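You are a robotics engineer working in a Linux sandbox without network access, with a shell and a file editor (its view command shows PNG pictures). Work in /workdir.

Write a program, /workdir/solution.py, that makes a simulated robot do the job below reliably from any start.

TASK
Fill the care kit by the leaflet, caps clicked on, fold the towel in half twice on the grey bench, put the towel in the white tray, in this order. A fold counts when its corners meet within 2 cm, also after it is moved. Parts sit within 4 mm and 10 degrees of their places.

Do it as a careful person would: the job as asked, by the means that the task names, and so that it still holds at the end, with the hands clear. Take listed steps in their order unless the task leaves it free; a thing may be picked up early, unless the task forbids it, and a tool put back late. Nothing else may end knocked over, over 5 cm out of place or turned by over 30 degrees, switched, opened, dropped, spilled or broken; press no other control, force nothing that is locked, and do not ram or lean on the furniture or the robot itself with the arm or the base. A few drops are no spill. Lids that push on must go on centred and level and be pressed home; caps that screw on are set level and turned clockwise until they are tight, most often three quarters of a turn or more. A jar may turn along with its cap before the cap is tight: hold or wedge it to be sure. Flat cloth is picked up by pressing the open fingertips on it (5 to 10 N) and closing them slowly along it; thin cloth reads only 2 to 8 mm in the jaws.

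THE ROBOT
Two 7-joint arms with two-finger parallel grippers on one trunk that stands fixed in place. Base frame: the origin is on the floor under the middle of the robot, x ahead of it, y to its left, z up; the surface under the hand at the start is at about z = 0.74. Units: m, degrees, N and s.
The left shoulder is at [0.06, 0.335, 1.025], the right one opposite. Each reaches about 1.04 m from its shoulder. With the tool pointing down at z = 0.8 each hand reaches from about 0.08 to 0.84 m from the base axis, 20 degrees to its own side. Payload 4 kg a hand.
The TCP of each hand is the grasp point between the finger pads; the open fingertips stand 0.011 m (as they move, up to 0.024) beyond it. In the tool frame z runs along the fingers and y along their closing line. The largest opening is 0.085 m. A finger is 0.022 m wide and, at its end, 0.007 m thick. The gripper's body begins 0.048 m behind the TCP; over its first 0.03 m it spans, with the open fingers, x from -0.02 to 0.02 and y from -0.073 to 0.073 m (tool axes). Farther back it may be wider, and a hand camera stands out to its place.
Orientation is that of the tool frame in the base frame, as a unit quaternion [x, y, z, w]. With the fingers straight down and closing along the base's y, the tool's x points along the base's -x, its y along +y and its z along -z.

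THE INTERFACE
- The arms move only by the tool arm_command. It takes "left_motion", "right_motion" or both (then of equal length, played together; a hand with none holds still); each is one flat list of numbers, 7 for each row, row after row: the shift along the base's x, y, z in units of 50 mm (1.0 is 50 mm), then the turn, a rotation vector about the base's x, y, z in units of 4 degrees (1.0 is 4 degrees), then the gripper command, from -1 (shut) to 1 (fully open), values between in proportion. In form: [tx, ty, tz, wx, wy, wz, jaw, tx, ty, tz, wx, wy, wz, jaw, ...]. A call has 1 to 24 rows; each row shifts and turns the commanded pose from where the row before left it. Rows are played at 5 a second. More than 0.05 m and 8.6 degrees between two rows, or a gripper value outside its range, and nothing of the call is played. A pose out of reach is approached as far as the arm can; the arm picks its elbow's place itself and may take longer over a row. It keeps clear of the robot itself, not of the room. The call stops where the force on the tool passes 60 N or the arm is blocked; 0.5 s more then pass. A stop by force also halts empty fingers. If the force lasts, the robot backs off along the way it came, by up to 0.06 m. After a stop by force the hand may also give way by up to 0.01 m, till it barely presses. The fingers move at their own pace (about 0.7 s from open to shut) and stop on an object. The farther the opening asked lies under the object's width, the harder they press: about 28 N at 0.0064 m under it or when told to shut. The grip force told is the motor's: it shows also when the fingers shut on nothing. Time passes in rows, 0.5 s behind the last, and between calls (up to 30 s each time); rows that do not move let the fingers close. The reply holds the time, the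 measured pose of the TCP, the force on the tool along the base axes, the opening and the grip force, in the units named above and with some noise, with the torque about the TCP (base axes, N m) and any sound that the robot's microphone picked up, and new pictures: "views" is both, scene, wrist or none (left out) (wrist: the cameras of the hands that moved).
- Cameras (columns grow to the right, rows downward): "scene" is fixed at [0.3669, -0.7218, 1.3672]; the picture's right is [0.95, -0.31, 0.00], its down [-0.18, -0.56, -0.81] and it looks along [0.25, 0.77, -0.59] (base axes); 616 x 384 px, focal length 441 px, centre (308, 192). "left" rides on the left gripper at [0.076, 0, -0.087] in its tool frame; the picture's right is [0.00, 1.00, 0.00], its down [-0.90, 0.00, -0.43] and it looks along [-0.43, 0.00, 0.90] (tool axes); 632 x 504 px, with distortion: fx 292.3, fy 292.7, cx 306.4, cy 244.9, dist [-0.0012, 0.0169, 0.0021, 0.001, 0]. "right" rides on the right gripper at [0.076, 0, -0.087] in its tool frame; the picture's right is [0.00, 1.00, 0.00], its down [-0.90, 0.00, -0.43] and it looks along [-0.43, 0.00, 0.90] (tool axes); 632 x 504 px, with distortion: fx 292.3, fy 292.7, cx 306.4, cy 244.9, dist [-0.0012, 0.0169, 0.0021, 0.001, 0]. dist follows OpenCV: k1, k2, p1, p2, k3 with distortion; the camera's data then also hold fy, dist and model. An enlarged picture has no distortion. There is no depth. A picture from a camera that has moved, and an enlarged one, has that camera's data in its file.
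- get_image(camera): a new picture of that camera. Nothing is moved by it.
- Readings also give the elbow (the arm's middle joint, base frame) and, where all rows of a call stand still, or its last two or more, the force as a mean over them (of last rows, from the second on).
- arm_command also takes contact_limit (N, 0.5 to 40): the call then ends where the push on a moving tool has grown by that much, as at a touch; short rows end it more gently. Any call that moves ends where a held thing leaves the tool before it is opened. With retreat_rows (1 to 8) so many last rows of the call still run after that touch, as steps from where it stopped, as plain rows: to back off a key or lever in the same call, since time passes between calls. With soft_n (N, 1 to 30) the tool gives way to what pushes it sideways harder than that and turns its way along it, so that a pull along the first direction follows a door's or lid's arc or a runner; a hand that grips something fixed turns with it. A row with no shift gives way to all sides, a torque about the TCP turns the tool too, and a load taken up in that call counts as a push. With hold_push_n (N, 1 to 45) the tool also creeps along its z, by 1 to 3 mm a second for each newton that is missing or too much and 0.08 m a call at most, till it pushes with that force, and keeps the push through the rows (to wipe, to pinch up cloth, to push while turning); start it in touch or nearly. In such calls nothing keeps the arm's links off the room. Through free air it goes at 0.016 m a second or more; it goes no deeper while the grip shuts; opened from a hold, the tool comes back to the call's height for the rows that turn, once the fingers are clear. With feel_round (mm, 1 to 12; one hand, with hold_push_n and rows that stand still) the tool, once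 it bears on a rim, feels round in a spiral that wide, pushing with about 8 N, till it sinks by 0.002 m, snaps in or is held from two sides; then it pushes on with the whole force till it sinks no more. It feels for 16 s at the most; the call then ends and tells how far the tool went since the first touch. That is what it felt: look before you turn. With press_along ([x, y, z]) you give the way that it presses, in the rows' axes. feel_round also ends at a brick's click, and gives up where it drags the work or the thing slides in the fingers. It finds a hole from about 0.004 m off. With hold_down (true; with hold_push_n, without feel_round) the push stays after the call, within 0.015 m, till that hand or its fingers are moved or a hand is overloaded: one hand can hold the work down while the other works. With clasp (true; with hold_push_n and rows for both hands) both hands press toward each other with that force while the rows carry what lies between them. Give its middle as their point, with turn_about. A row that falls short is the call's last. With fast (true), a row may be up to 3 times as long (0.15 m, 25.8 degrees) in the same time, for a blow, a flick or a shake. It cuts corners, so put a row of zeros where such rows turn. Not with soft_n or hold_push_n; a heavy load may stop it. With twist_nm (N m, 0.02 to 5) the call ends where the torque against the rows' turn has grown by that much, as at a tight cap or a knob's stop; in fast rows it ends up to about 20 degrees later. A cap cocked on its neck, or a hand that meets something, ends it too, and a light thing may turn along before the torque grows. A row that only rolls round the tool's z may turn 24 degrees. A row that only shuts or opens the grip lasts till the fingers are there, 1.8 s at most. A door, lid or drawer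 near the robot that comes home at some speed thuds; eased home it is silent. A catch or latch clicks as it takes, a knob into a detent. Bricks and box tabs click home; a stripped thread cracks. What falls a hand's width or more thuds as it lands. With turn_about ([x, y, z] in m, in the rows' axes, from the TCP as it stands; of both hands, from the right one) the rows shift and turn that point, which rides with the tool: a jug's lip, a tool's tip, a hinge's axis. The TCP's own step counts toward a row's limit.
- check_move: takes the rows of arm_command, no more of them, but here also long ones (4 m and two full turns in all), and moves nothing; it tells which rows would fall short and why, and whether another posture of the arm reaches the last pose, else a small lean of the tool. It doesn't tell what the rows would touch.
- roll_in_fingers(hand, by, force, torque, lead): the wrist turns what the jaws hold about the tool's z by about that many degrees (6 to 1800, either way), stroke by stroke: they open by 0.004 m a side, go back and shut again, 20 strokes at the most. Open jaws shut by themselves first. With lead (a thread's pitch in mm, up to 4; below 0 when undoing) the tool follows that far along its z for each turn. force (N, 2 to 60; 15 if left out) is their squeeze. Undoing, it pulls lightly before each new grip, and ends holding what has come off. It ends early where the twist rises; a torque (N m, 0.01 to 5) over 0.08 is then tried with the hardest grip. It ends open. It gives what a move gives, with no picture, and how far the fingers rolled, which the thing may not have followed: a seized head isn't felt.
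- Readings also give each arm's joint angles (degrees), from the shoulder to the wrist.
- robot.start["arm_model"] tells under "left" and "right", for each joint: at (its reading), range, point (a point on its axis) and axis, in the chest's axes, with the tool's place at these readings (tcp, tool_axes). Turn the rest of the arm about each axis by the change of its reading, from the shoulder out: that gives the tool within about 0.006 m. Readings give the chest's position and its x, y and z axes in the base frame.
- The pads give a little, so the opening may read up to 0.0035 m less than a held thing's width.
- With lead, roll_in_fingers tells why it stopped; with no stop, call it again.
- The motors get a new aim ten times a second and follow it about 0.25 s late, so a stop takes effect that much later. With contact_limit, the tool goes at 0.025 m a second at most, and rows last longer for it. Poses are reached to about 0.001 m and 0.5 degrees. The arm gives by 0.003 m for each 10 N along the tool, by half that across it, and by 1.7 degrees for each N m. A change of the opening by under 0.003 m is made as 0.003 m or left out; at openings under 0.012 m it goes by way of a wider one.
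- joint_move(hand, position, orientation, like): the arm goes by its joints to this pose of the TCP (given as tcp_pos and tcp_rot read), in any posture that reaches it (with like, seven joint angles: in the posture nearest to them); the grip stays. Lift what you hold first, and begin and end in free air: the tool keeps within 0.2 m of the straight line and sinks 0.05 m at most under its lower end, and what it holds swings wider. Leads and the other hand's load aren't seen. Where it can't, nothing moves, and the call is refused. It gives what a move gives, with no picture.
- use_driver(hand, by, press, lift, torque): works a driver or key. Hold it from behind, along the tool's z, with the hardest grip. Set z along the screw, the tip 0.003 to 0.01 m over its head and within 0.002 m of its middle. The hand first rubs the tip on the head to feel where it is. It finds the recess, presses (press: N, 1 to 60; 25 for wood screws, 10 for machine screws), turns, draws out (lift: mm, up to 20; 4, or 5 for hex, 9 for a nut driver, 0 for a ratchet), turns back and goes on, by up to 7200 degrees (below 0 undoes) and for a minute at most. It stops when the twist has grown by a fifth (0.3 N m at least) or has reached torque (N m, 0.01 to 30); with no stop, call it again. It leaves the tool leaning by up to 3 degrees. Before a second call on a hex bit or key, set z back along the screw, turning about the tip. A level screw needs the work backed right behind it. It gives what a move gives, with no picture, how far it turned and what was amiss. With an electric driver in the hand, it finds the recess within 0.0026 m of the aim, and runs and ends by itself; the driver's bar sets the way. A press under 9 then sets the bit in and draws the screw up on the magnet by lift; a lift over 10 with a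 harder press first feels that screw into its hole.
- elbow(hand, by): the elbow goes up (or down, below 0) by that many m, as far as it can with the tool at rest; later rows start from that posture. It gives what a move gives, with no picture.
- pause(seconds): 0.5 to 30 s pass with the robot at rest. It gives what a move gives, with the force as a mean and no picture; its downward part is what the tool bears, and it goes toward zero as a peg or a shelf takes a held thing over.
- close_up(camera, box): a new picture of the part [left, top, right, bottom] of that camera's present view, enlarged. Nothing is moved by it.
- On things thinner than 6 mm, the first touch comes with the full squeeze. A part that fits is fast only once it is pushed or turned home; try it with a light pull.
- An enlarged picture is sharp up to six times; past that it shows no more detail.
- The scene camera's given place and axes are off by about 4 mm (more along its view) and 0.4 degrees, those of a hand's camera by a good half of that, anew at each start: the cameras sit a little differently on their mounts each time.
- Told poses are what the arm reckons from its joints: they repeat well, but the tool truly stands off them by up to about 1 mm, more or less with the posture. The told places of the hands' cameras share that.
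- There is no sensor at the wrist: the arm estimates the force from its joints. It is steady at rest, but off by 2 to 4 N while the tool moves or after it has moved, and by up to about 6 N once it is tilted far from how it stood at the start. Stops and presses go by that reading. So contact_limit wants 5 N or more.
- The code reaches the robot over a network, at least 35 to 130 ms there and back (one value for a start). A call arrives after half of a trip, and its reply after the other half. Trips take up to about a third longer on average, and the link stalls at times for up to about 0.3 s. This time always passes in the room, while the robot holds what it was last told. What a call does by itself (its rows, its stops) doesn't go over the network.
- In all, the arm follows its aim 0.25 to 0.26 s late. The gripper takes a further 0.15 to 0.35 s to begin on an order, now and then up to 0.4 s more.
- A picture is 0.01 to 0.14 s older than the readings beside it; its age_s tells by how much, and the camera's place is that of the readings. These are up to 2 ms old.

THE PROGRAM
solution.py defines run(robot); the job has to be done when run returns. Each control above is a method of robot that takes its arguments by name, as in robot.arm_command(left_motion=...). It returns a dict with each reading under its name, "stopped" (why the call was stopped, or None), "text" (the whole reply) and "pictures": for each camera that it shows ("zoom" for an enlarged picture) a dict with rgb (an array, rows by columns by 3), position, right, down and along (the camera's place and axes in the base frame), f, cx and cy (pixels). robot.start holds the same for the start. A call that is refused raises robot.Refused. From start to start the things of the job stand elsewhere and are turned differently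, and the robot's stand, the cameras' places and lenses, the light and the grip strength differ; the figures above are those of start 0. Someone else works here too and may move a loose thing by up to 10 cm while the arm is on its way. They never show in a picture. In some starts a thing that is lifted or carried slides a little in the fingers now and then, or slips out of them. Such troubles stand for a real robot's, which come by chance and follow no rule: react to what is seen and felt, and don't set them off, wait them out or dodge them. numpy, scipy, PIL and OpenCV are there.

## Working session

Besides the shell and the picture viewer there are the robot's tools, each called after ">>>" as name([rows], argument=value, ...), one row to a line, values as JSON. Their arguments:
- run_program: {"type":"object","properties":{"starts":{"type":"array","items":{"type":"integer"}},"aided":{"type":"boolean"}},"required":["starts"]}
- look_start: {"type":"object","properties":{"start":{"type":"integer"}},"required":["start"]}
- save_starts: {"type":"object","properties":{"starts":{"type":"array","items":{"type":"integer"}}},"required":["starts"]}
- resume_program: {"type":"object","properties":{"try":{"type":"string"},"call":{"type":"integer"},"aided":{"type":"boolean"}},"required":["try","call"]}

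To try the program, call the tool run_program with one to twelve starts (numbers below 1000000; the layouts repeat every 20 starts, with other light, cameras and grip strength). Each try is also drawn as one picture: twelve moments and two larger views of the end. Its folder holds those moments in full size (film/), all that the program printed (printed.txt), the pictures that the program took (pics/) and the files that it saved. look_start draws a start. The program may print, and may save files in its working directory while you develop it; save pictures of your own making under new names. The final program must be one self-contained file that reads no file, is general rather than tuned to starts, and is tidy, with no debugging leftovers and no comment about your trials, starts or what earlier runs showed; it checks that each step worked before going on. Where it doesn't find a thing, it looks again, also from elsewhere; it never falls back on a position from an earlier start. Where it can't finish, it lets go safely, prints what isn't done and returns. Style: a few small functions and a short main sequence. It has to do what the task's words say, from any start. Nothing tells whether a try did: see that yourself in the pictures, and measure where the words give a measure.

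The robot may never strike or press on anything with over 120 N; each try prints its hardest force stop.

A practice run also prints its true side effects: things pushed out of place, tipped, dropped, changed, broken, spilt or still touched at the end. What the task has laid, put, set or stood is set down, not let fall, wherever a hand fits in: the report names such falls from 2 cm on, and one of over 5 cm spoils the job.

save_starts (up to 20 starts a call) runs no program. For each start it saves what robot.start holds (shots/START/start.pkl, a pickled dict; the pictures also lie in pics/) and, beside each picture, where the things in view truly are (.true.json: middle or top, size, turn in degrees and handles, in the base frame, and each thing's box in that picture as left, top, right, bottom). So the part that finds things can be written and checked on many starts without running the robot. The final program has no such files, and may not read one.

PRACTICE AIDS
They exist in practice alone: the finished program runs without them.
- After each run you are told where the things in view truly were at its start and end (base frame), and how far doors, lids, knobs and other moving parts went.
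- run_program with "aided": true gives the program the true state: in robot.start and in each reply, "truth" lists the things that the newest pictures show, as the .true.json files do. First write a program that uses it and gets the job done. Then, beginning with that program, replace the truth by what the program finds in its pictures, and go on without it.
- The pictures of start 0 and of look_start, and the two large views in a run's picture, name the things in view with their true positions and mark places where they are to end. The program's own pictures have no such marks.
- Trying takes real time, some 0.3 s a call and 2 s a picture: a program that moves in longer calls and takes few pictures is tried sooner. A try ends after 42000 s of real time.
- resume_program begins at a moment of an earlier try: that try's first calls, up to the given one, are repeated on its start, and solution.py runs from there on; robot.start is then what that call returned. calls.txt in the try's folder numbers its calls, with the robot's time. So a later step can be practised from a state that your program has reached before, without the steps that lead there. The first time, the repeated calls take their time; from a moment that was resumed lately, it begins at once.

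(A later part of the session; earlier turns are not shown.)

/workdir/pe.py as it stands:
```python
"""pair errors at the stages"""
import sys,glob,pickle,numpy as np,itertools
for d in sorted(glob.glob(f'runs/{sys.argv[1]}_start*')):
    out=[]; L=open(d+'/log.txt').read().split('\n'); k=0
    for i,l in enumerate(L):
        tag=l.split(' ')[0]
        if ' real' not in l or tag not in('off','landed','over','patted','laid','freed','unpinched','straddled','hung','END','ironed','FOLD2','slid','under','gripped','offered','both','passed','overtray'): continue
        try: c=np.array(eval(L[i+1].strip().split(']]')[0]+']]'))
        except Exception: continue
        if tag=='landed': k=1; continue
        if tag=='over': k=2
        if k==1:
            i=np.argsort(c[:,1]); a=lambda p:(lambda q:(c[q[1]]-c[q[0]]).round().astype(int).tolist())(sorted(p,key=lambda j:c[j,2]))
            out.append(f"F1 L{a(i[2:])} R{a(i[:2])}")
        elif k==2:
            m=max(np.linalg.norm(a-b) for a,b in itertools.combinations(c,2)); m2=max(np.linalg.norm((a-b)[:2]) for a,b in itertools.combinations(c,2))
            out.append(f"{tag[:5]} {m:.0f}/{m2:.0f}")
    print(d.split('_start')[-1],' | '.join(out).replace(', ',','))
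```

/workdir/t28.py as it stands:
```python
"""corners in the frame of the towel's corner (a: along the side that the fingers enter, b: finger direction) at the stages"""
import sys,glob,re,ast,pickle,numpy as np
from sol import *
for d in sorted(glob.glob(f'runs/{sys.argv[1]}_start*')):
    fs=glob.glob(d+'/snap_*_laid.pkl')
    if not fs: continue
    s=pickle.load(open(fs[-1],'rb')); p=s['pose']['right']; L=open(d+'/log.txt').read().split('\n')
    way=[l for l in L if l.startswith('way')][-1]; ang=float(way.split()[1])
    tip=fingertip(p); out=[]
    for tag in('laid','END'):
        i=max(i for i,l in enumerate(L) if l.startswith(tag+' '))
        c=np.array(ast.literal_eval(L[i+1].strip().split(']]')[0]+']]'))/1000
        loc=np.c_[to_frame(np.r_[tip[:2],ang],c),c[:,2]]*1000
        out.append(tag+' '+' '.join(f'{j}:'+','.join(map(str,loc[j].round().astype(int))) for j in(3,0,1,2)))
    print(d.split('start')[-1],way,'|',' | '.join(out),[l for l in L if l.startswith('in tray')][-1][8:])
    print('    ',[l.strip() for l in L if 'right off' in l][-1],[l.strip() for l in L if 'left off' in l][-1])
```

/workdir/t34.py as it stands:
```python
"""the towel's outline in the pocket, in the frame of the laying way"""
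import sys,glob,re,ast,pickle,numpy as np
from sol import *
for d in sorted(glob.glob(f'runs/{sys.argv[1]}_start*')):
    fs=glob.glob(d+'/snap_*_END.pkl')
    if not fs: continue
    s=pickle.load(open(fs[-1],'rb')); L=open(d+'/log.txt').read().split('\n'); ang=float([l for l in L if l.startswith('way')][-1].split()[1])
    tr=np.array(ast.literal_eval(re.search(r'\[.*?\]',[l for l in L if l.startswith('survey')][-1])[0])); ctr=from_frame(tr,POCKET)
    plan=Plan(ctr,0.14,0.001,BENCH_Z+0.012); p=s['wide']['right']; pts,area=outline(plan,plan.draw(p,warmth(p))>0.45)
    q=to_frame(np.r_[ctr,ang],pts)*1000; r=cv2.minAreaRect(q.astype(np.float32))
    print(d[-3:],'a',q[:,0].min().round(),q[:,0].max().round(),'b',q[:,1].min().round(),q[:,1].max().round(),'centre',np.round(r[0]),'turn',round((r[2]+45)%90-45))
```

>>> run_program(starts=[240,241,242,243,244,245,247,248,249,252,253,254], aided=true)

```text
start 240: the program ran to its end; ended at 614 s after 282 calls; force stops 0; side effects: none; picture: runs/060_start240/film.png
truly, at the start (base frame, m): white tray middle [0.571, -0.221, 0.751], turned 165.0 degrees; lens mist bottle middle [0.512, -0.21, 0.781], turned 165.0 degrees; black dust blower middle [0.622, -0.237, 0.79], turned 165.0 degrees; anti-fog dropper middle [0.643, -0.181, 0.774], turned 165.0 degrees; seal grease pot middle [0.585, -0.165, 0.761], turned 165.0 degrees; purple lens brush middle [0.527, -0.15, 0.773], turned 165.0 degrees; yellow swab tube middle [0.563, -0.223, 0.775], turned 165.0 degrees; blue mist cap middle [0.663, -0.128, 0.756], turned 165.0 degrees; green dropper cap middle [0.534, -0.094, 0.754], turned 165.0 degrees; orange grease lid middle [0.618, -0.116, 0.749], turned 165.0 degrees; purple brush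 cap middle [0.573, -0.104, 0.757], turned 165.0 degrees; towel middle [0.605, 0.153, 0.766], its own corners [[0.695, 0.094, 0.742], [0.683, 0.203, 0.741], [0.529, 0.181, 0.741], [0.552, 0.093, 0.741]], 29% lying open; grey bench top [0.748, -0.236, 0.74], turned 90.0 degrees; white tray top [0.585, -0.168, 0.744], turned 165.0 degrees; care kit leaflet middle [0.873, -0.117, 0.873], turned -89.0 degrees
truly, at the end (base frame, m): white tray middle [0.571, -0.221, 0.751], turned 165.0 degrees; lens mist bottle middle [0.601, -0.357, 0.783], turned 165.0 degrees; black dust blower middle [0.54, -0.34, 0.792], turned 165.0 degrees; anti-fog dropper middle [0.477, -0.324, 0.776], turned 165.0 degrees; seal grease pot middle [0.616, -0.306, 0.763], turned 165.0 degrees; purple lens brush middle [0.554, -0.288, 0.775], turned 165.0 degrees; yellow swab tube middle [0.491, -0.273, 0.777], turned 166.0 degrees; blue mist cap middle [0.601, -0.357, 0.812], turned 165.0 degrees; green dropper cap middle [0.477, -0.324, 0.8], turned 160.0 degrees; orange grease lid middle [0.616, -0.306, 0.78], turned 165.0 degrees; purple brush cap middle [0.554, -0.288, 0.795], turned 164.0 degrees; towel middle [0.59, -0.171, 0.755], its own corners [[0.546, -0.087, 0.747], [0.569, -0.105, 0.751], [0.553, -0.087, 0.749], [0.545, -0.089, 0.745]], 25% lying open; grey bench top [0.748, -0.236, 0.74], turned 90.0 degrees; white tray top [0.585, -0.168, 0.744], turned 165.0 degrees; care kit leaflet middle [0.873, -0.117, 0.873], turned -89.0 degrees

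start 241: the program ran to its end; ended at 625 s after 282 calls; force stops 0; side effects: none; picture: runs/060_start241/film.png
truly, at the start (base frame, m): white tray middle [0.536, -0.372, 0.751], turned 1.0 degrees; lens mist bottle middle [0.596, -0.367, 0.781], turned 1.0 degrees; black dust blower middle [0.482, -0.37, 0.79], turned 1.0 degrees; anti-fog dropper middle [0.477, -0.43, 0.774], turned 1.0 degrees; seal grease pot middle [0.537, -0.43, 0.761], turned 1.0 degrees; purple lens brush middle [0.597, -0.429, 0.773], turned 1.0 degrees; yellow swab tube middle [0.543, -0.368, 0.775], turned 1.0 degrees; blue mist cap middle [0.471, -0.486, 0.756], turned 1.0 degrees; green dropper cap middle [0.605, -0.485, 0.754], turned 1.0 degrees; orange grease lid middle [0.518, -0.486, 0.749], turned 1.0 degrees; purple brush cap middle [0.565, -0.486, 0.757], turned 1.0 degrees; towel middle [0.494, 0.056, 0.768], its own corners [[0.596, 0.022, 0.742], [0.56, 0.118, 0.741], [0.413, 0.06, 0.742], [0.461, -0.016, 0.741]], 29% lying open; grey bench top [0.648, -0.286, 0.74], turned 90.0 degrees; white tray top [0.537, -0.427, 0.744], turned 1.0 degrees; care kit leaflet middle [0.772, -0.202, 0.873], turned -91.0 degrees; teal t-shirt middle [0.658, -0.806, 0.772], its own corners (two of the hem, then the upper outer ends) [[0.643, -0.72, 0.742], [0.661, -0.797, 0.741], [0.559, -0.854, 0.741], [0.732, -0.749, 0.741]], the middle of its top edge [0.63, -0.896, 0.742], 21% lying open
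truly, at the end (base frame, m): white tray middle [0.536, -0.372, 0.751], turned 0.0 degrees; lens mist bottle middle [0.47, -0.249, 0.783], turned 1.0 degrees; black dust blower middle [0.535, -0.249, 0.792], turned 0.0 degrees; anti-fog dropper middle [0.6, -0.247, 0.776], turned 0.0 degrees; seal grease pot middle [0.472, -0.302, 0.763], turned 1.0 degrees; purple lens brush middle [0.537, -0.303, 0.775], turned 1.0 degrees; yellow swab tube middle [0.6, -0.301, 0.777], turned 1.0 degrees; blue mist cap middle [0.47, -0.249, 0.812], turned 0.0 degrees; green dropper cap middle [0.6, -0.247, 0.8], turned 1.0 degrees; orange grease lid middle [0.472, -0.302, 0.78], turned 0.0 degrees; purple brush cap middle [0.537, -0.303, 0.795], turned 1.0 degrees; towel middle [0.539, -0.422, 0.758], its own corners [[0.465, -0.495, 0.748], [0.485, -0.469, 0.753], [0.475, -0.485, 0.755], [0.464, -0.49, 0.745]], 24% lying open; grey bench top [0.648, -0.286, 0.74], turned 90.0 degrees; white tray top [0.537, -0.427, 0.744], turned 0.0 degrees; care kit leaflet middle [0.772, -0.202, 0.873], turned -91.0 degrees

start 242: the program ran to its end; ended at 601 s after 279 calls; force stops 0; side effects: none; picture: runs/060_start242/film.png
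truly, at the start (base frame, m): white tray middle [0.555, -0.325, 0.751], turned 172.0 degrees; lens mist bottle middle [0.495, -0.321, 0.781], turned 172.0 degrees; black dust blower middle [0.608, -0.335, 0.79], turned 172.0 degrees; anti-fog dropper middle [0.622, -0.276, 0.774], turned 172.0 degrees; seal grease pot middle [0.563, -0.268, 0.761], turned 172.0 degrees; purple lens brush middle [0.503, -0.26, 0.773], turned 172.0 degrees; yellow swab tube middle [0.547, -0.328, 0.775], turned 172.0 degrees; blue mist cap middle [0.635, -0.221, 0.756], turned 172.0 degrees; green dropper cap middle [0.503, -0.203, 0.754], turned 172.0 degrees; orange grease lid middle [0.589, -0.215, 0.749], turned 172.0 degrees; purple brush cap middle [0.542, -0.209, 0.757], turned 172.0 degrees; towel middle [0.534, 0.06, 0.769], its own corners [[0.62, -0.006, 0.744], [0.615, 0.103, 0.741], [0.46, 0.092, 0.742], [0.479, 0.002, 0.741]], 28% lying open; grey bench top [0.698, -0.336, 0.74], turned 90.0 degrees; white tray top [0.562, -0.271, 0.744], turned 172.0 degrees; care kit leaflet middle [0.823, -0.236, 0.873], turned -90.0 degrees
truly, at the end (base frame, m): white tray middle [0.555, -0.325, 0.751], turned 172.0 degrees; lens mist bottle middle [0.602, -0.456, 0.783], turned 172.0 degrees; black dust blower middle [0.539, -0.447, 0.792], turned 173.0 degrees; anti-fog dropper middle [0.474, -0.44, 0.776], turned 171.0 degrees; seal grease pot middle [0.608, -0.404, 0.763], turned 172.0 degrees; purple lens brush middle [0.546, -0.393, 0.775], turned 173.0 degrees; yellow swab tube middle [0.482, -0.387, 0.777], turned 173.0 degrees; blue mist cap middle [0.602, -0.456, 0.812], turned 171.0 degrees; green dropper cap middle [0.474, -0.44, 0.8], turned 173.0 degrees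; orange grease lid middle [0.608, -0.404, 0.78], turned 173.0 degrees; purple brush cap middle [0.546, -0.393, 0.795], turned 172.0 degrees; towel middle [0.562, -0.275, 0.753], its own corners [[0.504, -0.193, 0.75], [0.508, -0.191, 0.755], [0.507, -0.198, 0.755], [0.506, -0.195, 0.745]], 25% lying open; grey bench top [0.698, -0.336, 0.74], turned 90.0 degrees; white tray top [0.562, -0.271, 0.744], turned 172.0 degrees; care kit leaflet middle [0.823, -0.236, 0.873], turned -90.0 degrees

start 243: the program ran to its end; ended at 751 s after 339 calls; force stops 0; side effects: none; picture: runs/060_start243/film.png
truly, at the start (base frame, m): white tray middle [0.532, -0.418, 0.751], turned -14.0 degrees; lens mist bottle middle [0.591, -0.428, 0.781], turned -14.0 degrees; black dust blower middle [0.48, -0.403, 0.79], turned -14.0 degrees; anti-fog dropper middle [0.46, -0.46, 0.774], turned -14.0 degrees; seal grease pot middle [0.518, -0.474, 0.761], turned -14.0 degrees; purple lens brush middle [0.577, -0.488, 0.773], turned -14.0 degrees; yellow swab tube middle [0.54, -0.416, 0.775], turned -14.0 degrees; blue mist cap middle [0.441, -0.513, 0.756], turned -14.0 degrees; green dropper cap middle [0.571, -0.545, 0.754], turned -14.0 degrees; orange grease lid middle [0.487, -0.524, 0.749], turned -14.0 degrees; purple brush cap middle [0.532, -0.535, 0.757], turned -14.0 degrees; towel middle [0.608, 0.063, 0.767], its own corners [[0.701, 0.018, 0.741], [0.673, 0.116, 0.741], [0.528, 0.081, 0.741], [0.565, -0.004, 0.741]], 29% lying open; grey bench top [0.748, -0.336, 0.74], turned 90.0 degrees; white tray top [0.519, -0.471, 0.744], turned -14.0 degrees
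truly, at the end (base frame, m): white tray middle [0.532, -0.417, 0.751], turned -14.0 degrees; lens mist bottle middle [0.5, -0.282, 0.783], turned -14.0 degrees; black dust blower middle [0.562, -0.298, 0.792], turned -13.0 degrees; anti-fog dropper middle [0.624, -0.312, 0.776], turned -14.0 degrees; seal grease pot middle [0.485, -0.334, 0.763], turned -11.0 degrees; purple lens brush middle [0.549, -0.352, 0.775], turned 1.0 degrees; yellow swab tube middle [0.61, -0.364, 0.777], turned -14.0 degrees; blue mist cap middle [0.5, -0.282, 0.812], turned -14.0 degrees; green dropper cap middle [0.624, -0.312, 0.8], turned -18.0 degrees; orange grease lid middle [0.485, -0.334, 0.78], turned -16.0 degrees; purple brush cap middle [0.549, -0.352, 0.795], turned -17.0 degrees; towel middle [0.546, 0.148, 0.742], its own corners [[0.685, -0.015, 0.75], [0.394, 0.015, 0.745], [0.416, 0.306, 0.745], [0.704, 0.255, 0.754]], 94% lying open; grey bench top [0.748, -0.336, 0.74], turned 90.0 degrees; white tray top [0.518, -0.471, 0.744], turned -14.0 degrees; care kit leaflet middle [0.872, -0.231, 0.873], turned -77.0 degrees

start 244: the program ran to its end; ended at 328 s after 138 calls; force stops 0; side effects: none; picture: runs/060_start244/film.png
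truly, at the start (base frame, m): white tray middle [0.471, -0.333, 0.751], turned -21.0 degrees; lens mist bottle middle [0.529, -0.351, 0.781], turned -21.0 degrees; black dust blower middle [0.421, -0.312, 0.79], turned -21.0 degrees; anti-fog dropper middle [0.394, -0.365, 0.774], turned -21.0 degrees; seal grease pot middle [0.45, -0.387, 0.761], turned -21.0 degrees; purple lens brush middle [0.506, -0.409, 0.773], turned -21.0 degrees; yellow swab tube middle [0.479, -0.332, 0.775], turned -21.0 degrees; blue mist cap middle [0.369, -0.415, 0.756], turned -21.0 degrees; green dropper cap middle [0.494, -0.464, 0.754], turned -21.0 degrees; orange grease lid middle [0.412, -0.432, 0.749], turned -21.0 degrees; purple brush cap middle [0.456, -0.449, 0.757], turned -21.0 degrees; towel middle [0.496, 0.055, 0.766], its own corners [[0.594, 0.018, 0.742], [0.575, 0.106, 0.741], [0.416, 0.062, 0.742], [0.464, -0.017, 0.741]], 29% lying open; grey bench top [0.698, -0.286, 0.74], turned 90.0 degrees; white tray top [0.451, -0.384, 0.744], turned -21.0 degrees
truly, at the end (base frame, m): white tray middle [0.471, -0.333, 0.751], turned -21.0 degrees; lens mist bottle middle [0.455, -0.194, 0.783], turned -22.0 degrees; black dust blower middle [0.516, -0.218, 0.792], turned -19.0 degrees; anti-fog dropper middle [0.576, -0.24, 0.776], turned -21.0 degrees; seal grease pot middle [0.437, -0.244, 0.763], turned -19.0 degrees; purple lens brush middle [0.496, -0.27, 0.775], turned -20.0 degrees; yellow swab tube middle [0.556, -0.29, 0.777], turned -21.0 degrees; blue mist cap middle [0.369, -0.415, 0.756], turned -21.0 degrees; green dropper cap middle [0.494, -0.464, 0.754], turned -21.0 degrees; orange grease lid middle [0.441, -0.244, 0.786], turned -73.0 degrees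; purple brush cap middle [0.496, -0.27, 0.795], turned -21.0 degrees; towel middle [0.496, 0.055, 0.766], its own corners [[0.594, 0.018, 0.742], [0.575, 0.106, 0.741], [0.416, 0.062, 0.742], [0.464, -0.017, 0.741]], 29% lying open; white tray top [0.451, -0.384, 0.744], turned -21.0 degrees; care kit leaflet middle [0.824, -0.148, 0.873], turned -85.0 degrees

start 245: the program ran to its end; ended at 590 s after 280 calls; force stops 0; side effects: none; picture: runs/060_start245/film.png
truly, at the start (base frame, m): white tray middle [0.418, -0.404, 0.751], turned 83.0 degrees; lens mist bottle middle [0.421, -0.344, 0.781], turned 83.0 degrees; black dust blower middle [0.41, -0.458, 0.79], turned 83.0 degrees; anti-fog dropper middle [0.469, -0.471, 0.774], turned 83.0 degrees; seal grease pot middle [0.476, -0.411, 0.761], turned 83.0 degrees; purple lens brush middle [0.483, -0.352, 0.773], turned 83.0 degrees; yellow swab tube middle [0.415, -0.397, 0.775], turned 83.0 degrees; blue mist cap middle [0.524, -0.483, 0.756], turned 83.0 degrees; green dropper cap middle [0.54, -0.35, 0.754], turned 83.0 degrees; orange grease lid middle [0.529, -0.437, 0.749], turned 83.0 degrees; purple brush cap middle [0.535, -0.39, 0.757], turned 83.0 degrees; towel middle [0.478, 0.033, 0.767], its own corners [[0.577, -0.004, 0.742], [0.542, 0.095, 0.741], [0.397, 0.036, 0.742], [0.442, -0.038, 0.741]], 28% lying open; grey bench top [0.598, -0.336, 0.74], turned 90.0 degrees; white tray top [0.473, -0.411, 0.744], turned 83.0 degrees; care kit leaflet middle [0.724, -0.221, 0.873], turned -96.0 degrees
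truly, at the end (base frame, m): white tray middle [0.418, -0.404, 0.751], turned 83.0 degrees; lens mist bottle middle [0.287, -0.455, 0.783], turned 81.0 degrees; black dust blower middle [0.296, -0.39, 0.792], turned 84.0 degrees; anti-fog dropper middle [0.303, -0.327, 0.776], turned 84.0 degrees; seal grease pot middle [0.34, -0.46, 0.763], turned 84.0 degrees; purple lens brush middle [0.351, -0.396, 0.775], turned 83.0 degrees; yellow swab tube middle [0.357, -0.333, 0.777], turned 84.0 degrees; blue mist cap middle [0.287, -0.455, 0.812], turned 83.0 degrees; green dropper cap middle [0.303, -0.327, 0.8], turned 82.0 degrees; orange grease lid middle [0.34, -0.46, 0.78], turned 82.0 degrees; purple brush cap middle [0.351, -0.396, 0.795], turned 83.0 degrees; towel middle [0.478, -0.419, 0.76], its own corners [[0.394, -0.473, 0.768], [0.403, -0.462, 0.762], [0.404, -0.467, 0.761], [0.391, -0.459, 0.747]], 24% lying open; grey bench top [0.598, -0.336, 0.74], turned 90.0 degrees; white tray top [0.473, -0.411, 0.744], turned 83.0 degrees; care kit leaflet middle [0.724, -0.221, 0.873], turned -96.0 degrees

start 247: the program ran to its end; ended at 619 s after 275 calls; force stops 0; side effects: none; picture: runs/060_start247/film.png
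truly, at the start (base frame, m): white tray middle [0.628, -0.425, 0.751], turned 75.0 degrees; lens mist bottle middle [0.639, -0.366, 0.781], turned 75.0 degrees; black dust blower middle [0.613, -0.477, 0.79], turned 75.0 degrees; anti-fog dropper middle [0.669, -0.497, 0.774], turned 75.0 degrees; seal grease pot middle [0.684, -0.439, 0.761], turned 75.0 degrees; purple lens brush middle [0.699, -0.381, 0.773], turned 75.0 degrees; yellow swab tube middle [0.626, -0.417, 0.775], turned 75.0 degrees; blue mist cap middle [0.722, -0.517, 0.756], turned 75.0 degrees; green dropper cap middle [0.756, -0.388, 0.754], turned 75.0 degrees; orange grease lid middle [0.734, -0.472, 0.749], turned 75.0 degrees; purple brush cap middle [0.746, -0.426, 0.757], turned 75.0 degrees; towel middle [0.546, 0.017, 0.77], its own corners [[0.637, -0.041, 0.745], [0.622, 0.064, 0.741], [0.468, 0.04, 0.742], [0.494, -0.046, 0.741]], 28% lying open; grey bench top [0.798, -0.386, 0.74], turned 90.0 degrees; white tray top [0.681, -0.439, 0.744], turned 75.0 degrees
truly, at the end (base frame, m): white tray middle [0.628, -0.424, 0.751], turned 75.0 degrees; black dust blower middle [0.508, -0.393, 0.792], turned 85.0 degrees; anti-fog dropper middle [0.525, -0.331, 0.776], turned 76.0 degrees; seal grease pot middle [0.544, -0.468, 0.763], turned 76.0 degrees; purple lens brush middle [0.563, -0.406, 0.775], turned 88.0 degrees; yellow swab tube middle [0.576, -0.345, 0.777], turned 76.0 degrees; blue mist cap middle [0.491, -0.454, 0.812], turned 76.0 degrees; green dropper cap middle [0.525, -0.331, 0.8], turned 87.0 degrees; orange grease lid middle [0.544, -0.468, 0.78], turned 81.0 degrees; purple brush cap middle [0.563, -0.406, 0.795], turned 80.0 degrees; towel middle [0.68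, -0.44, 0.753], its own corners [[0.773, -0.389, 0.75], [0.746, -0.4, 0.752], [0.764, -0.394, 0.754], [0.763, -0.391, 0.745]], 26% lying open; grey bench top [0.798, -0.386, 0.74], turned 90.0 degrees; white tray top [0.681, -0.438, 0.744], turned 75.0 degrees; care kit leaflet middle [0.918, -0.25, 0.873], turned -90.0 degrees

start 248: the program ran to its end; ended at 617 s after 278 calls; force stops 0; side effects: none; picture: runs/060_start248/film.png
truly, at the start (base frame, m): white tray middle [0.346, -0.428, 0.751], turned -10.0 degrees; lens mist bottle middle [0.406, -0.434, 0.781], turned -10.0 degrees; black dust blower middle [0.293, -0.417, 0.79], turned -10.0 degrees; anti-fog dropper middle [0.277, -0.475, 0.774], turned -10.0 degrees; seal grease pot middle [0.336, -0.485, 0.761], turned -10.0 degrees; purple lens brush middle [0.395, -0.495, 0.773], turned -10.0 degrees; yellow swab tube middle [0.353, -0.425, 0.775], turned -10.0 degrees; blue mist cap middle [0.261, -0.529, 0.756], turned -10.0 degrees; green dropper cap middle [0.393, -0.552, 0.754], turned -10.0 degrees; orange grease lid middle [0.308, -0.537, 0.749], turned -10.0 degrees; purple brush cap middle [0.354, -0.545, 0.757], turned -10.0 degrees; towel middle [0.402, 0.022, 0.769], its own corners [[0.505, -0.005, 0.744], [0.477, 0.084, 0.741], [0.321, 0.021, 0.742], [0.375, -0.054, 0.741]], 29% lying open; grey bench top [0.598, -0.336, 0.74], turned 90.0 degrees; white tray top [0.336, -0.482, 0.744], turned -10.0 degrees; care kit leaflet middle [0.722, -0.206, 0.873], turned -85.0 degrees
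truly, at the end (base frame, m): white tray middle [0.345, -0.428, 0.751], turned -10.0 degrees; lens mist bottle middle [0.304, -0.296, 0.783], turned 13.0 degrees; black dust blower middle [0.367, -0.307, 0.792], turned -9.0 degrees; anti-fog dropper middle [0.429, -0.318, 0.776], turned -8.0 degrees; seal grease pot middle [0.293, -0.349, 0.763], turned -12.0 degrees; purple lens brush middle [0.358, -0.362, 0.775], turned -10.0 degrees; yellow swab tube middle [0.421, -0.371, 0.777], turned -9.0 degrees; blue mist cap middle [0.304, -0.296, 0.812], turned -11.0 degrees; green dropper cap middle [0.429, -0.318, 0.8], turned -10.0 degrees; orange grease lid middle [0.293, -0.349, 0.78], turned -10.0 degrees; purple brush cap middle [0.358, -0.362, 0.795], turned -10.0 degrees; towel middle [0.332, -0.479, 0.754], its own corners [[0.247, -0.534, 0.75], [0.261, -0.534, 0.749], [0.262, -0.537, 0.75], [0.25, -0.533, 0.745]], 25% lying open; grey bench top [0.598, -0.336, 0.74], turned 90.0 degrees; white tray top [0.336, -0.483, 0.744], turned -10.0 degrees

start 249: the program ran to its end; ended at 588 s after 268 calls; force stops 0; side effects: none; picture: runs/060_start249/film.png
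truly, at the start (base frame, m): white tray middle [0.533, -0.183, 0.751], turned -176.0 degrees; lens mist bottle middle [0.473, -0.191, 0.781], turned -176.0 degrees; black dust blower middle [0.587, -0.181, 0.79], turned -176.0 degrees; anti-fog dropper middle [0.589, -0.121, 0.774], turned -176.0 degrees; seal grease pot middle [0.529, -0.125, 0.761], turned -176.0 degrees; purple lens brush middle [0.47, -0.129, 0.773], turned -176.0 degrees; yellow swab tube middle [0.526, -0.187, 0.775], turned -176.0 degrees; blue mist cap middle [0.592, -0.065, 0.756], turned -176.0 degrees; green dropper cap middle [0.458, -0.073, 0.754], turned -176.0 degrees; orange grease lid middle [0.545, -0.068, 0.749], turned -176.0 degrees; purple brush cap middle [0.498, -0.071, 0.757], turned -176.0 degrees; towel middle [0.571, 0.153, 0.77], its own corners [[0.656, 0.087, 0.745], [0.645, 0.192, 0.741], [0.492, 0.176, 0.742], [0.519, 0.091, 0.741]], 28% lying open; grey bench top [0.748, -0.236, 0.74], turned 90.0 degrees; white tray top [0.53, -0.128, 0.744], turned -176.0 degrees; care kit leaflet middle [0.868, -0.1, 0.873], turned -90.0 degrees
truly, at the end (base frame, m): white tray middle [0.533, -0.183, 0.751], turned -176.0 degrees; lens mist bottle middle [0.604, -0.303, 0.783], turned -176.0 degrees; black dust blower middle [0.541, -0.306, 0.792], turned -176.0 degrees; anti-fog dropper middle [0.476, -0.31, 0.776], turned -177.0 degrees; seal grease pot middle [0.602, -0.249, 0.763], turned -177.0 degrees; purple lens brush middle [0.538, -0.251, 0.775], turned -177.0 degrees; yellow swab tube middle [0.473, -0.258, 0.777], turned -176.0 degrees; blue mist cap middle [0.604, -0.303, 0.812], turned -176.0 degrees; green dropper cap middle [0.476, -0.31, 0.8], turned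 -176.0 degrees; orange grease lid middle [0.602, -0.249, 0.78], turned -176.0 degrees; purple brush cap middle [0.538, -0.251, 0.795], turned -177.0 degrees; towel middle [0.533, -0.128, 0.759], its own corners [[0.468, -0.059, 0.767], [0.476, -0.076, 0.762], [0.468, -0.064, 0.767], [0.47, -0.061, 0.745]], 24% lying open; grey bench top [0.748, -0.236, 0.74], turned 90.0 degrees; white tray top [0.53, -0.128, 0.744], turned -176.0 degrees; care kit leaflet middle [0.868, -0.1, 0.873], turned -90.0 degrees

start 252: the program ran to its end; ended at 626 s after 283 calls; force stops 0; side effects: none; picture: runs/060_start252/film.png
truly, at the start (base frame, m): white tray middle [0.419, -0.351, 0.751], turned -99.0 degrees; lens mist bottle middle [0.413, -0.411, 0.781], turned -99.0 degrees; black dust blower middle [0.43, -0.298, 0.79], turned -99.0 degrees; anti-fog dropper middle [0.371, -0.283, 0.774], turned -99.0 degrees; seal grease pot middle [0.362, -0.342, 0.761], turned -99.0 degrees; purple lens brush middle [0.352, -0.401, 0.773], turned -99.0 degrees; yellow swab tube middle [0.422, -0.359, 0.775], turned -99.0 degrees; blue mist cap middle [0.317, -0.268, 0.756], turned -99.0 degrees; green dropper cap middle [0.296, -0.4, 0.754], turned -99.0 degrees; orange grease lid middle [0.309, -0.314, 0.749], turned -99.0 degrees; purple brush cap middle [0.302, -0.361, 0.757], turned -99.0 degrees; towel middle [0.463, 0.112, 0.769], its own corners [[0.533, 0.032, 0.743], [0.544, 0.136, 0.741], [0.391, 0.149, 0.742], [0.4, 0.061, 0.741]], 28% lying open; grey bench top [0.598, -0.336, 0.74], turned 90.0 degrees; white tray top [0.365, -0.342, 0.744], turned -99.0 degrees; teal t-shirt middle [0.607, -0.856, 0.772], its own corners (two of the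 hem, then the upper outer ends) [[0.593, -0.771, 0.742], [0.611, -0.848, 0.741], [0.509, -0.904, 0.741], [0.681, -0.799, 0.741]], the middle of its top edge [0.579, -0.946, 0.742], 21% lying open; care kit leaflet middle [0.721, -0.206, 0.873], turned -85.0 degrees
truly, at the end (base frame, m): white tray middle [0.419, -0.351, 0.751], turned -99.0 degrees; lens mist bottle middle [0.551, -0.308, 0.783], turned -101.0 degrees; black dust blower middle [0.542, -0.37, 0.792], turned -99.0 degrees; anti-fog dropper middle [0.531, -0.435, 0.776], turned -99.0 degrees; seal grease pot middle [0.498, -0.298, 0.763], turned -100.0 degrees; purple lens brush middle [0.487, -0.362, 0.775], turned -99.0 degrees; yellow swab tube middle [0.479, -0.425, 0.777], turned -99.0 degrees; blue mist cap middle [0.551, -0.308, 0.812], turned -99.0 degrees; green dropper cap middle [0.531, -0.435, 0.8], turned -95.0 degrees; orange grease lid middle [0.498, -0.298, 0.78], turned -99.0 degrees; purple brush cap middle [0.487, -0.362, 0.795], turned -99.0 degrees; towel middle [0.369, -0.34, 0.755], its own corners [[0.279, -0.389, 0.747], [0.293, -0.397, 0.754], [0.288, -0.386, 0.751], [0.288, -0.396, 0.745]], 25% lying open; grey bench top [0.598, -0.336, 0.74], turned 90.0 degrees; white tray top [0.365, -0.342, 0.744], turned -99.0 degrees; care kit leaflet middle [0.721, -0.206, 0.873], turned -85.0 degrees

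start 253: the program ran to its end; ended at 684 s after 315 calls; force stops 0; side effects: none; picture: runs/060_start253/film.png
truly, at the start (base frame, m): white tray middle [0.503, -0.4, 0.751], turned -90.0 degrees; lens mist bottle middle [0.507, -0.46, 0.781], turned -90.0 degrees; black dust blower middle [0.505, -0.346, 0.79], turned -90.0 degrees; anti-fog dropper middle [0.445, -0.34, 0.774], turned -90.0 degrees; seal grease pot middle [0.445, -0.4, 0.761], turned -90.0 degrees; purple lens brush middle [0.445, -0.46, 0.773], turned -90.0 degrees; yellow swab tube middle [0.507, -0.407, 0.775], turned -90.0 degrees; blue mist cap middle [0.389, -0.334, 0.756], turned -90.0 degrees; green dropper cap middle [0.389, -0.468, 0.754], turned -90.0 degrees; orange grease lid middle [0.389, -0.381, 0.749], turned -90.0 degrees; purple brush cap middle [0.389, -0.428, 0.757], turned -90.0 degrees; towel middle [0.531, 0.025, 0.768], its own corners [[0.625, -0.023, 0.744], [0.596, 0.074, 0.741], [0.448, 0.035, 0.741], [0.487, -0.046, 0.741]], 29% lying open; grey bench top [0.698, -0.336, 0.74], turned 90.0 degrees; white tray top [0.448, -0.4, 0.744], turned -90.0 degrees; care kit leaflet middle [0.825, -0.217, 0.873], turned -85.0 degrees
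truly, at the end (base frame, m): white tray middle [0.504, -0.4, 0.751], turned -90.0 degrees; lens mist bottle middle [0.627, -0.336, 0.783], turned -90.0 degrees; black dust blower middle [0.628, -0.401, 0.792], turned -90.0 degrees; anti-fog dropper middle [0.627, -0.465, 0.776], turned -90.0 degrees; seal grease pot middle [0.575, -0.337, 0.763], turned -90.0 degrees; yellow swab tube middle [0.574, -0.464, 0.777], turned -90.0 degrees; blue mist cap middle [0.627, -0.336, 0.812], turned -90.0 degrees; green dropper cap middle [0.627, -0.465, 0.8], turned -95.0 degrees; orange grease lid middle [0.575, -0.337, 0.78], turned -90.0 degrees; purple brush cap middle [0.572, -0.4, 0.795], turned -91.0 degrees; towel middle [0.454, -0.392, 0.754], its own corners [[0.381, -0.458, 0.747], [0.387, -0.458, 0.757], [0.38, -0.458, 0.751], [0.397, -0.457, 0.747]], 25% lying open; grey bench top [0.698, -0.336, 0.74], turned 90.0 degrees; white tray top [0.449, -0.4, 0.744], turned -90.0 degrees

start 254: the program ran to its end; ended at 729 s after 343 calls; force stops 0; side effects: none; picture: runs/060_start254/film.png
truly, at the start (base frame, m): white tray middle [0.515, -0.288, 0.751], turned 178.0 degrees; lens mist bottle middle [0.455, -0.29, 0.781], turned 178.0 degrees; black dust blower middle [0.569, -0.291, 0.79], turned 178.0 degrees; anti-fog dropper middle [0.577, -0.232, 0.774], turned 178.0 degrees; seal grease pot middle [0.517, -0.23, 0.761], turned 178.0 degrees; purple lens brush middle [0.457, -0.228, 0.773], turned 178.0 degrees; yellow swab tube middle [0.508, -0.292, 0.775], turned 178.0 degrees; blue mist cap middle [0.584, -0.176, 0.756], turned 178.0 degrees; green dropper cap middle [0.45, -0.172, 0.754], turned 178.0 degrees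; orange grease lid middle [0.537, -0.174, 0.749], turned 178.0 degrees; purple brush cap middle [0.49, -0.173, 0.757], turned 178.0 degrees; towel middle [0.496, 0.072, 0.771], its own corners [[0.602, 0.046, 0.741], [0.551, 0.141, 0.741], [0.421, 0.068, 0.742], [0.473, 0.018, 0.741]], 29% lying open; grey bench top [0.698, -0.286, 0.74], turned 90.0 degrees; white tray top [0.517, -0.233, 0.744], turned 178.0 degrees
truly, at the end (base frame, m): white tray middle [0.514, -0.287, 0.751], turned 178.0 degrees; lens mist bottle middle [0.575, -0.412, 0.783], turned 178.0 degrees; black dust blower middle [0.51, -0.41, 0.792], turned 178.0 degrees; anti-fog dropper middle [0.446, -0.409, 0.776], turned 177.0 degrees; seal grease pot middle [0.576, -0.359, 0.763], turned 178.0 degrees; purple lens brush middle [0.512, -0.356, 0.775], turned 179.0 degrees; yellow swab tube middle [0.448, -0.356, 0.777], turned 178.0 degrees; blue mist cap middle [0.575, -0.412, 0.812], turned 178.0 degrees; green dropper cap middle [0.446, -0.409, 0.8], turned -180.0 degrees; orange grease lid middle [0.576, -0.359, 0.78], turned 179.0 degrees; purple brush cap middle [0.512, -0.356, 0.795], turned 178.0 degrees; towel middle [0.513, -0.245, 0.755], its own corners [[0.577, -0.168, 0.748], [0.592, -0.186, 0.757], [0.576, -0.175, 0.757], [0.578, -0.178, 0.745]], 25% lying open; grey bench top [0.698, -0.286, 0.74], turned 90.0 degrees; white tray top [0.516, -0.232, 0.744], turned 178.0 degrees; care kit leaflet middle [0.827, -0.171, 0.873], turned -87.0 degrees
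```

```bash
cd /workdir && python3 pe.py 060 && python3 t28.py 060
```

```text
240 F1 L[-7,25,1] R[2,1,3] | F1 L[9,-24,11] R[2,2,3] | F1 L[8,-28,3] R[2,2,3] | F1 L[8,-28,1] R[2,1,3] | over 29/26 | off 26/26 | FOLD2 26/26 | slid 34/25 | under 26/25 | gripp 26/25 | offer 25/24 | both 24/13 | passe 25/13 | overt 25/12 | laid 25/21 | off 29/29 | END 29/29
241 F1 L[-15,19,2] R[5,0,14] | F1 L[16,-17,10] R[5,1,14] | F1 L[15,-20,3] R[5,1,14] | F1 L[-13,21,0] R[5,0,14] | over 31/28 | off 31/29 | FOLD2 31/29 | slid 44/26 | under 33/30 | gripp 30/30 | offer 31/24 | both 28/10 | passe 28/11 | overt 29/13 | laid 27/23 | off 33/33 | END 33/33
242 F1 L[4,5,0] R[1,1,9] | F1 L[-3,-3,5] R[1,0,8] | F1 L[-4,-6,2] R[1,0,8] | F1 L[7,8,3] R[1,0,8] | over 35/14 | off 15/8 | FOLD2 15/8 | slid 26/12 | under 19/8 | gripp 30/13 | offer 42/42 | both 6/3 | passe 6/4 | overt 7/5 | laid 7/7 | off 11/7 | END 11/7
243 
244 
245 F1 L[-2,-10,1] R[7,-7,10] | F1 L[-3,-10,5] R[7,-7,10] | F1 L[3,11,1] R[7,-7,10] | F1 L[5,11,3] R[7,-7,10] | over 25/18 | off 17/16 | FOLD2 17/16 | slid 27/12 | under 17/16 | gripp 16/16 | offer 20/15 | both 15/14 | passe 15/13 | overt 16/15 | laid 15/13 | off 25/15 | END 25/15
247 F1 L[-13,11,1] R[4,-3,9] | F1 L[14,-7,8] R[3,-4,9] | F1 L[14,-10,2] R[3,-4,9] | F1 L[13,-10,1] R[3,-4,9] | over 33/24 | off 25/24 | FOLD2 25/24 | slid 38/22 | under 27/25 | gripp 27/26 | offer 35/35 | both 29/8 | passe 29/8 | overt 26/5 | laid 24/20 | off 29/29 | END 29/29
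248 F1 L[-2,-6,1] R[3,-2,11] | F1 L[-2,-6,6] R[3,-3,11] | F1 L[-2,-7,2] R[3,-3,12] | F1 L[-4,-7,1] R[3,-2,11] | over 33/16 | off 18/17 | FOLD2 18/17 | slid 27/17 | under 19/17 | gripp 19/18 | offer 25/21 | both 18/15 | passe 18/15 | overt 17/15 | laid 15/15 | off 15/15 | END 15/15
249 F1 L[15,-6,1] R[8,2,9] | F1 L[10,-3,4] R[8,2,8] | F1 L[10,-4,4] R[8,2,8] | F1 L[9,-4,5] R[8,2,8] | over 33/16 | off 22/16 | FOLD2 22/16 | slid 39/12 | under 24/18 | gripp 22/17 | offer 24/19 | both 18/9 | passe 18/11 | overt 20/12 | laid 19/18 | off 23/19 | END 23/19
252 F1 L[5,0,1] R[-4,5,3] | F1 L[6,1,2] R[-3,4,3] | F1 L[5,-1,5] R[-3,4,3] | F1 L[5,-1,4] R[-3,5,3] | over 26/16 | off 21/19 | FOLD2 21/19 | slid 25/12 | under 19/18 | gripp 22/21 | offer 23/17 | both 18/18 | passe 17/17 | overt 18/18 | laid 17/15 | off 18/16 | END 18/16
253 F1 L[-8,-7,9] R[-11,1,1] | F1 L[-11,12,14] R[-11,1,1] | F1 L[-17,-2,5] R[-11,1,1] | F1 L[-18,-2,6] R[-11,1,1] | over 37/18 | off 19/15 | FOLD2 19/15 | slid 20/18 | under 17/16 | gripp 19/17 | offer 18/15 | both 18/11 | passe 18/11 | overt 17/10 | laid 19/19 | off 17/17 | END 17/17
254 F1 L[-2,13,0] R[8,-5,8] | F1 L[-6,-7,14] R[9,-5,9] | F1 L[6,19,1] R[9,-5,9] | F1 L[7,19,0] R[9,-5,9] | over 40/22 | off 36/27 | FOLD2 36/27 | slid 39/30 | slid 32/22 | under 33/22 | gripp 24/17 | offer 25/23 | both 20/18 | passe 20/18 | overt 20/19 | laid 20/19 | off 25/23 | END 25/23
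240 way -105 0 | laid 3:-20,-4,21 0:-23,-2,22 1:-12,15,10 2:-21,-3,25 | END 3:-21,-12,5 0:-23,-12,7 1:-11,15,11 2:-25,-5,9 [[57, -69], [30, -57], [50, -71], [58, -67]]
     right off [[-25, 0, -12], [-17, -2, 10], [-24, -1, -14], [-23, 1, -11]] w 4.7 left off [[-33, 0, -33], [-13, 4, -21], [-36, 8, -33], [-32, -5, -30]] w 3.9
241 way 0 0 | laid 3:-24,-15,19 0:-25,-14,31 1:-7,1,17 2:-16,-10,28 | END 3:-25,-18,5 0:-24,-23,8 1:-4,3,13 2:-14,-13,15 [[-71, -68], [-50, -43], [-61, -59], [-72, -63]]
     right off [[-23, 0, -22], [-4, 0, 0], [-13, -1, -16], [-24, 5, -16]] w 4.3 left off [[-43, 0, -33], [-23, 6, -11], [-37, 19, -23], [-34, -8, -34]] w 4.3
242 way -98 0 | laid 3:-21,-10,25 0:-23,-13,28 1:-26,-11,27 2:-19,-10,28 | END 3:-22,-19,5 0:-24,-21,10 1:-27,-17,15 2:-19,-17,15 [[66, -70], [62, -73], [63, -66], [64, -68]]
     right off [[-19, 0, -19], [-22, -1, -18], [-16, -2, -17], [-19, 1, -17]] w 4.1 left off [[-41, -2, -30], [-35, 20, -29], [-38, 19, -23], [-37, -10, -24]] w 4.1
245 way -7 8 | laid 3:-26,-9,24 0:-27,-12,34 1:-18,-7,28 2:-14,-12,34 | END 3:-28,-12,7 0:-24,-26,28 1:-16,-14,22 2:-15,-19,21 [[-71, 70], [-59, 62], [-64, 61], [-58, 75]]
     right off [[-25, 1, -25], [-16, 0, -15], [-11, -1, -22], [-24, 7, -19]] w 3.9 left off [[-48, -1, -34], [-41, 0, -28], [-48, 1, -24], [-38, -7, -34]] w 4.5
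247 way 165 0 | laid 3:-18,-11,29 0:-26,-14,35 1:-10,-3,22 2:-21,-11,34 | END 3:-22,-19,5 0:-31,-24,10 1:-8,-6,12 2:-23,-17,14 [[69, -77], [52, -54], [62, -70], [65, -68]]
     right off [[-28, 0, -19], [-2, -2, -6], [-16, -3, -19], [-20, 0, -15]] w 4.3 left off [[-39, 0, -40], [-28, 10, -18], [-38, 18, -28], [-35, -6, -29]] w 4.3
248 way -10 0 | laid 3:-30,-15,23 0:-33,-13,28 1:-19,-14,29 2:-18,-16,32 | END 3:-30,-21,5 0:-32,-22,10 1:-19,-20,9 2:-17,-23,10 [[-78, -68], [-65, -66], [-63, -68], [-76, -66]]
     right off [[-28, 1, -22], [-12, 0, -23], [-10, -1, -27], [-25, 5, -20]] w 4.0 left off [[-43, -3, -37], [-45, -2, -25], [-49, 0, -23], [-37, -12, -33]] w 4.0
249 way -86 0 | laid 3:-15,-13,12 0:-29,-7,24 1:-11,-3,22 2:-22,-7,28 | END 3:-25,-11,5 0:-27,-13,27 1:-10,-6,22 2:-22,-13,27 [[58, -73], [51, -56], [59, -68], [57, -71]]
     right off [[-27, 1, -16], [-10, -1, -7], [-21, -2, -15], [-24, 7, -15]] w 4.6 left off [[-37, 1, -33], [-38, 11, -21], [-39, 10, -30], [-35, -7, -33]] w 4.6
252 way -9 0 | laid 3:-22,-9,27 0:-30,-5,25 1:-18,-13,33 2:-22,-5,27 | END 3:-21,-19,5 0:-31,-13,7 1:-16,-19,14 2:-22,-9,11 [[59, -77], [65, -62], [55, -68], [64, -67]]
     right off [[-27, 1, -12], [-14, 0, -22], [-19, -1, -13], [-20, 1, -16]] w 4.1 left off [[-36, 3, -38], [-46, 11, -21], [-39, 6, -31], [-37, -6, -30]] w 4.4
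253 way 0 0 | laid 3:-7,-7,25 0:-23,-6,26 1:-20,-9,31 2:-26,-7,29 | END 3:-7,-12,7 0:-23,-13,7 1:-17,-13,17 2:-24,-13,11 [[58, -69], [58, -63], [58, -70], [57, -53]]
     right off [[-21, 0, -14], [-17, -2, -20], [-22, -1, -18], [-5, 0, -14]] w 4.4 left off [[-37, -4, -30], [-41, 12, -22], [-41, 2, -34], [-40, -2, -15]] w 4.8
254 way 178 0 | laid 3:-16,-7,19 0:-14,-11,24 1:-31,-3,18 2:-16,-11,25 | END 3:-16,-12,5 0:-14,-21,8 1:-30,-4,17 2:-13,-14,17 [[-60, -67], [-76, -49], [-60, -60], [-62, -57]]
     right off [[-13, 0, -14], [-24, -1, -9], [-6, -1, -17], [-16, 1, -7]] w 4.1 left off [[-40, 2, -21], [-33, 4, -28], [-43, 14, -17], [-29, -6, -21]] w 4.4
```

```bash
cd /workdir && python3 t33.py 060; python3 t34.py 060; for s in 240 241 242 243 244 245 247 248 249 252 253 254; do echo $s $(grep -E "Beginning|Not done|SPOILT|MOVED|heard.*thud" runs/060_start$s/log.txt | cut -c1-150 | tr '\n' ';'); done
```

```text
240 R: grip -25,4,-21 est 2,0 c3moved 4,-1,0 landed 10,11,30 off 2,1,3 | L: grip -23,0,2 est 1,-3 c2moved -1,-1,0 landed 13,-22,2 off 7,-25,-1 span 0.246
      F2 grip [[-48, 3, 2], [-56, -7, -24]] w 2.9  err [[0, 0], [-2, -2]] over 6,25,13 1,2,28 off 7,23,10 1,-2,13 c3 moved 3,41,0
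241 R: grip -25,9,-23 est 2,0 c3moved 0,-1,0 landed 11,10,27 off 5,0,14 | L: grip -17,-10,1 est -2,0 c2moved 0,0,0 landed 21,-23,-2 off 15,-19,-2 span 0.246
      F2 grip [[-40, 0, -3], [-53, -7, -23]] w 2.3  err [[-1, -1], [-6, -2]] over 21,16,15 14,-1,28 off 23,15,15 15,-4,19 c3 moved -7,41,0
242 R: grip -29,-1,-23 est 2,-2 c3moved 1,-1,0 landed 12,13,34 off 1,1,9 | L: grip -29,-4,-19 est -1,-1 c2moved 0,0,-3 landed 7,-4,13 off -4,-5,0 span 0.245
      F2 grip [[-55, -8, -19], [-48, -8, -27]] w 2.7  err [[-2, -1], [-1, -1]] over 0,11,29 7,3,34 off -1,0,15 6,-3,13 c3 moved 11,40,0
245 R: grip -26,0,-33 est -2,2 c3moved -3,0,-1 landed 14,0,32 off 7,-7,10 | L: grip -34,-3,-22 est 5,-1 c2moved 2,0,-1 landed 8,-11,17 off -2,-10,1 span 0.237
      F2 grip [[-59, -5, -12], [-54, -5, -23]] w 2.5  err [[-6, -1], [1, -8]] over 12,-1,13 16,-8,18 off 10,-1,5 14,-8,6 c3 moved 4,41,0
247 R: grip -28,-1,-23 est 3,0 c3moved 2,0,0 landed 15,13,36 off 4,-3,9 | L: grip -18,-11,-1 est 0,0 c2moved -1,1,0 landed 21,-19,-3 off 13,-11,-1 span 0.245
      F2 grip [[-42, -2, -13], [-55, -6, -22]] w 2.7  err [[-4, 0], [-1, -4]] over 14,11,20 8,1,32 off 15,8,16 9,-6,18 c3 moved -5,31,0
248 R: grip -24,1,-32 est 2,2 c3moved 3,-1,0 landed 12,2,31 off 3,-2,11 | L: grip -32,0,-23 est 0,1 c2moved -1,0,-1 landed 3,-10,22 off -2,-6,1 span 0.24
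      F2 grip [[-52, -2, -17], [-48, -6, -24]] w 2.5  err [[-3, -1], [0, -4]] over 12,2,20 16,-1,29 off 11,-3,6 15,-8,7 c3 moved -2,37,0
249 R: grip -34,3,-19 est 5,-1 c3moved 0,0,0 landed 11,13,28 off 8,2,9 | L: grip -25,-12,-21 est 2,0 c2moved 0,0,0 landed 11,-3,14 off 15,-6,1 span 0.245
      F2 grip [[-47, -9, -20], [-56, -15, -22]] w 2.8  err [[-1, 0], [-9, -2]] over 16,2,23 8,0,32 off 16,-1,15 8,-2,19 c3 moved -3,44,0
252 R: grip -24,-1,-22 est 3,-1 c3moved 2,0,0 landed 16,6,26 off -4,5,3 | L: grip -26,-7,-23 est 0,0 c2moved -1,1,-1 landed 10,-3,22 off 5,0,1 span 0.249
      F2 grip [[-50, -4, -23], [-55, -8, -23]] w 2.2  err [[-2, -1], [1, -5]] over 10,-1,22 3,1,26 off 11,-6,11 2,-1,9 c3 moved -8,27,0
253 R: grip -26,1,-22 est 1,2 c3moved -35,-13,-83 landed -13,-6,-20 off -11,1,1 | L: grip -34,-4,-25 est -2,-4 c2moved -35,4,-76 landed 2,6,-25 off 8,7,-9 span 0.243
      F2 grip [[-39, -12, -19], [-57, -6, -19]] w 2.3  err [[-12, 0], [-1, -1]] over 1,8,33 -14,-2,14 off 0,-2,14 -15,-3,8 c3 moved -4,58,-2
254 R: grip -26,0,-27 est 4,-3 c3moved 2,-1,0 landed 15,9,34 off 8,-5,8 | L: grip -23,-5,-14 est 1,-2 c2moved -1,-1,0 landed 16,-16,2 off 2,-13,0 span 0.242
      F2 grip [[-55, -4, -10], [-48, -10, -28]] w 3.0  err [[-8, 1], [1, -4]] over 2,14,24 9,-7,38 off 10,14,26 19,-11,29 c3 moved 5,46,0
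240 a -74.0 74.0 b -88.0 88.0 centre [-1.  1.] turn -6
241 a -71.0 78.0 b -69.0 84.0 centre [4. 8.] turn -1
242 a -72.0 81.0 b -78.0 79.0 centre [4. 2.] turn -4
245 a -76.0 86.0 b -82.0 71.0 centre [ 8. -8.] turn -5
247 a -73.0 81.0 b -73.0 79.0 centre [5. 3.] turn -1
248 a -84.0 76.0 b -71.0 80.0 centre [-2.  3.] turn 3
249 a -76.0 80.0 b -68.0 83.0 centre [4. 8.] turn -4
252 a -74.0 82.0 b -72.0 83.0 centre [7. 6.] turn -3
253 a -67.0 85.0 b -71.0 84.0 centre [6. 8.] turn -5
254 a -74.0 79.0 b -64.0 88.0 centre [ 2. 12.] turn 0
240
241
242
243 Beginning anew: the right hand did not get the corner;Beginning anew: the left hand did not get the towel's edge;Beginning anew: the left hand did not get the towel's edge;Not done: fold the towel twice, put the towel in the tray (dev time limit).;
244 MOVED orange grease lid [0.42, -0.425, 0.761] [0.435, -0.419, 0.749] -66.0 -73.0 180 t 184.5 tcp [0.4113, -0.4332, 0.8769];Not done: fill the kit, fold the towel twice, put the towel in the tray (the orange lid is not in its place).;
245
247
248
249
252
253 Beginning anew: the right hand did not get the corner;
254 Beginning anew: the right hand did not get the corner;
```

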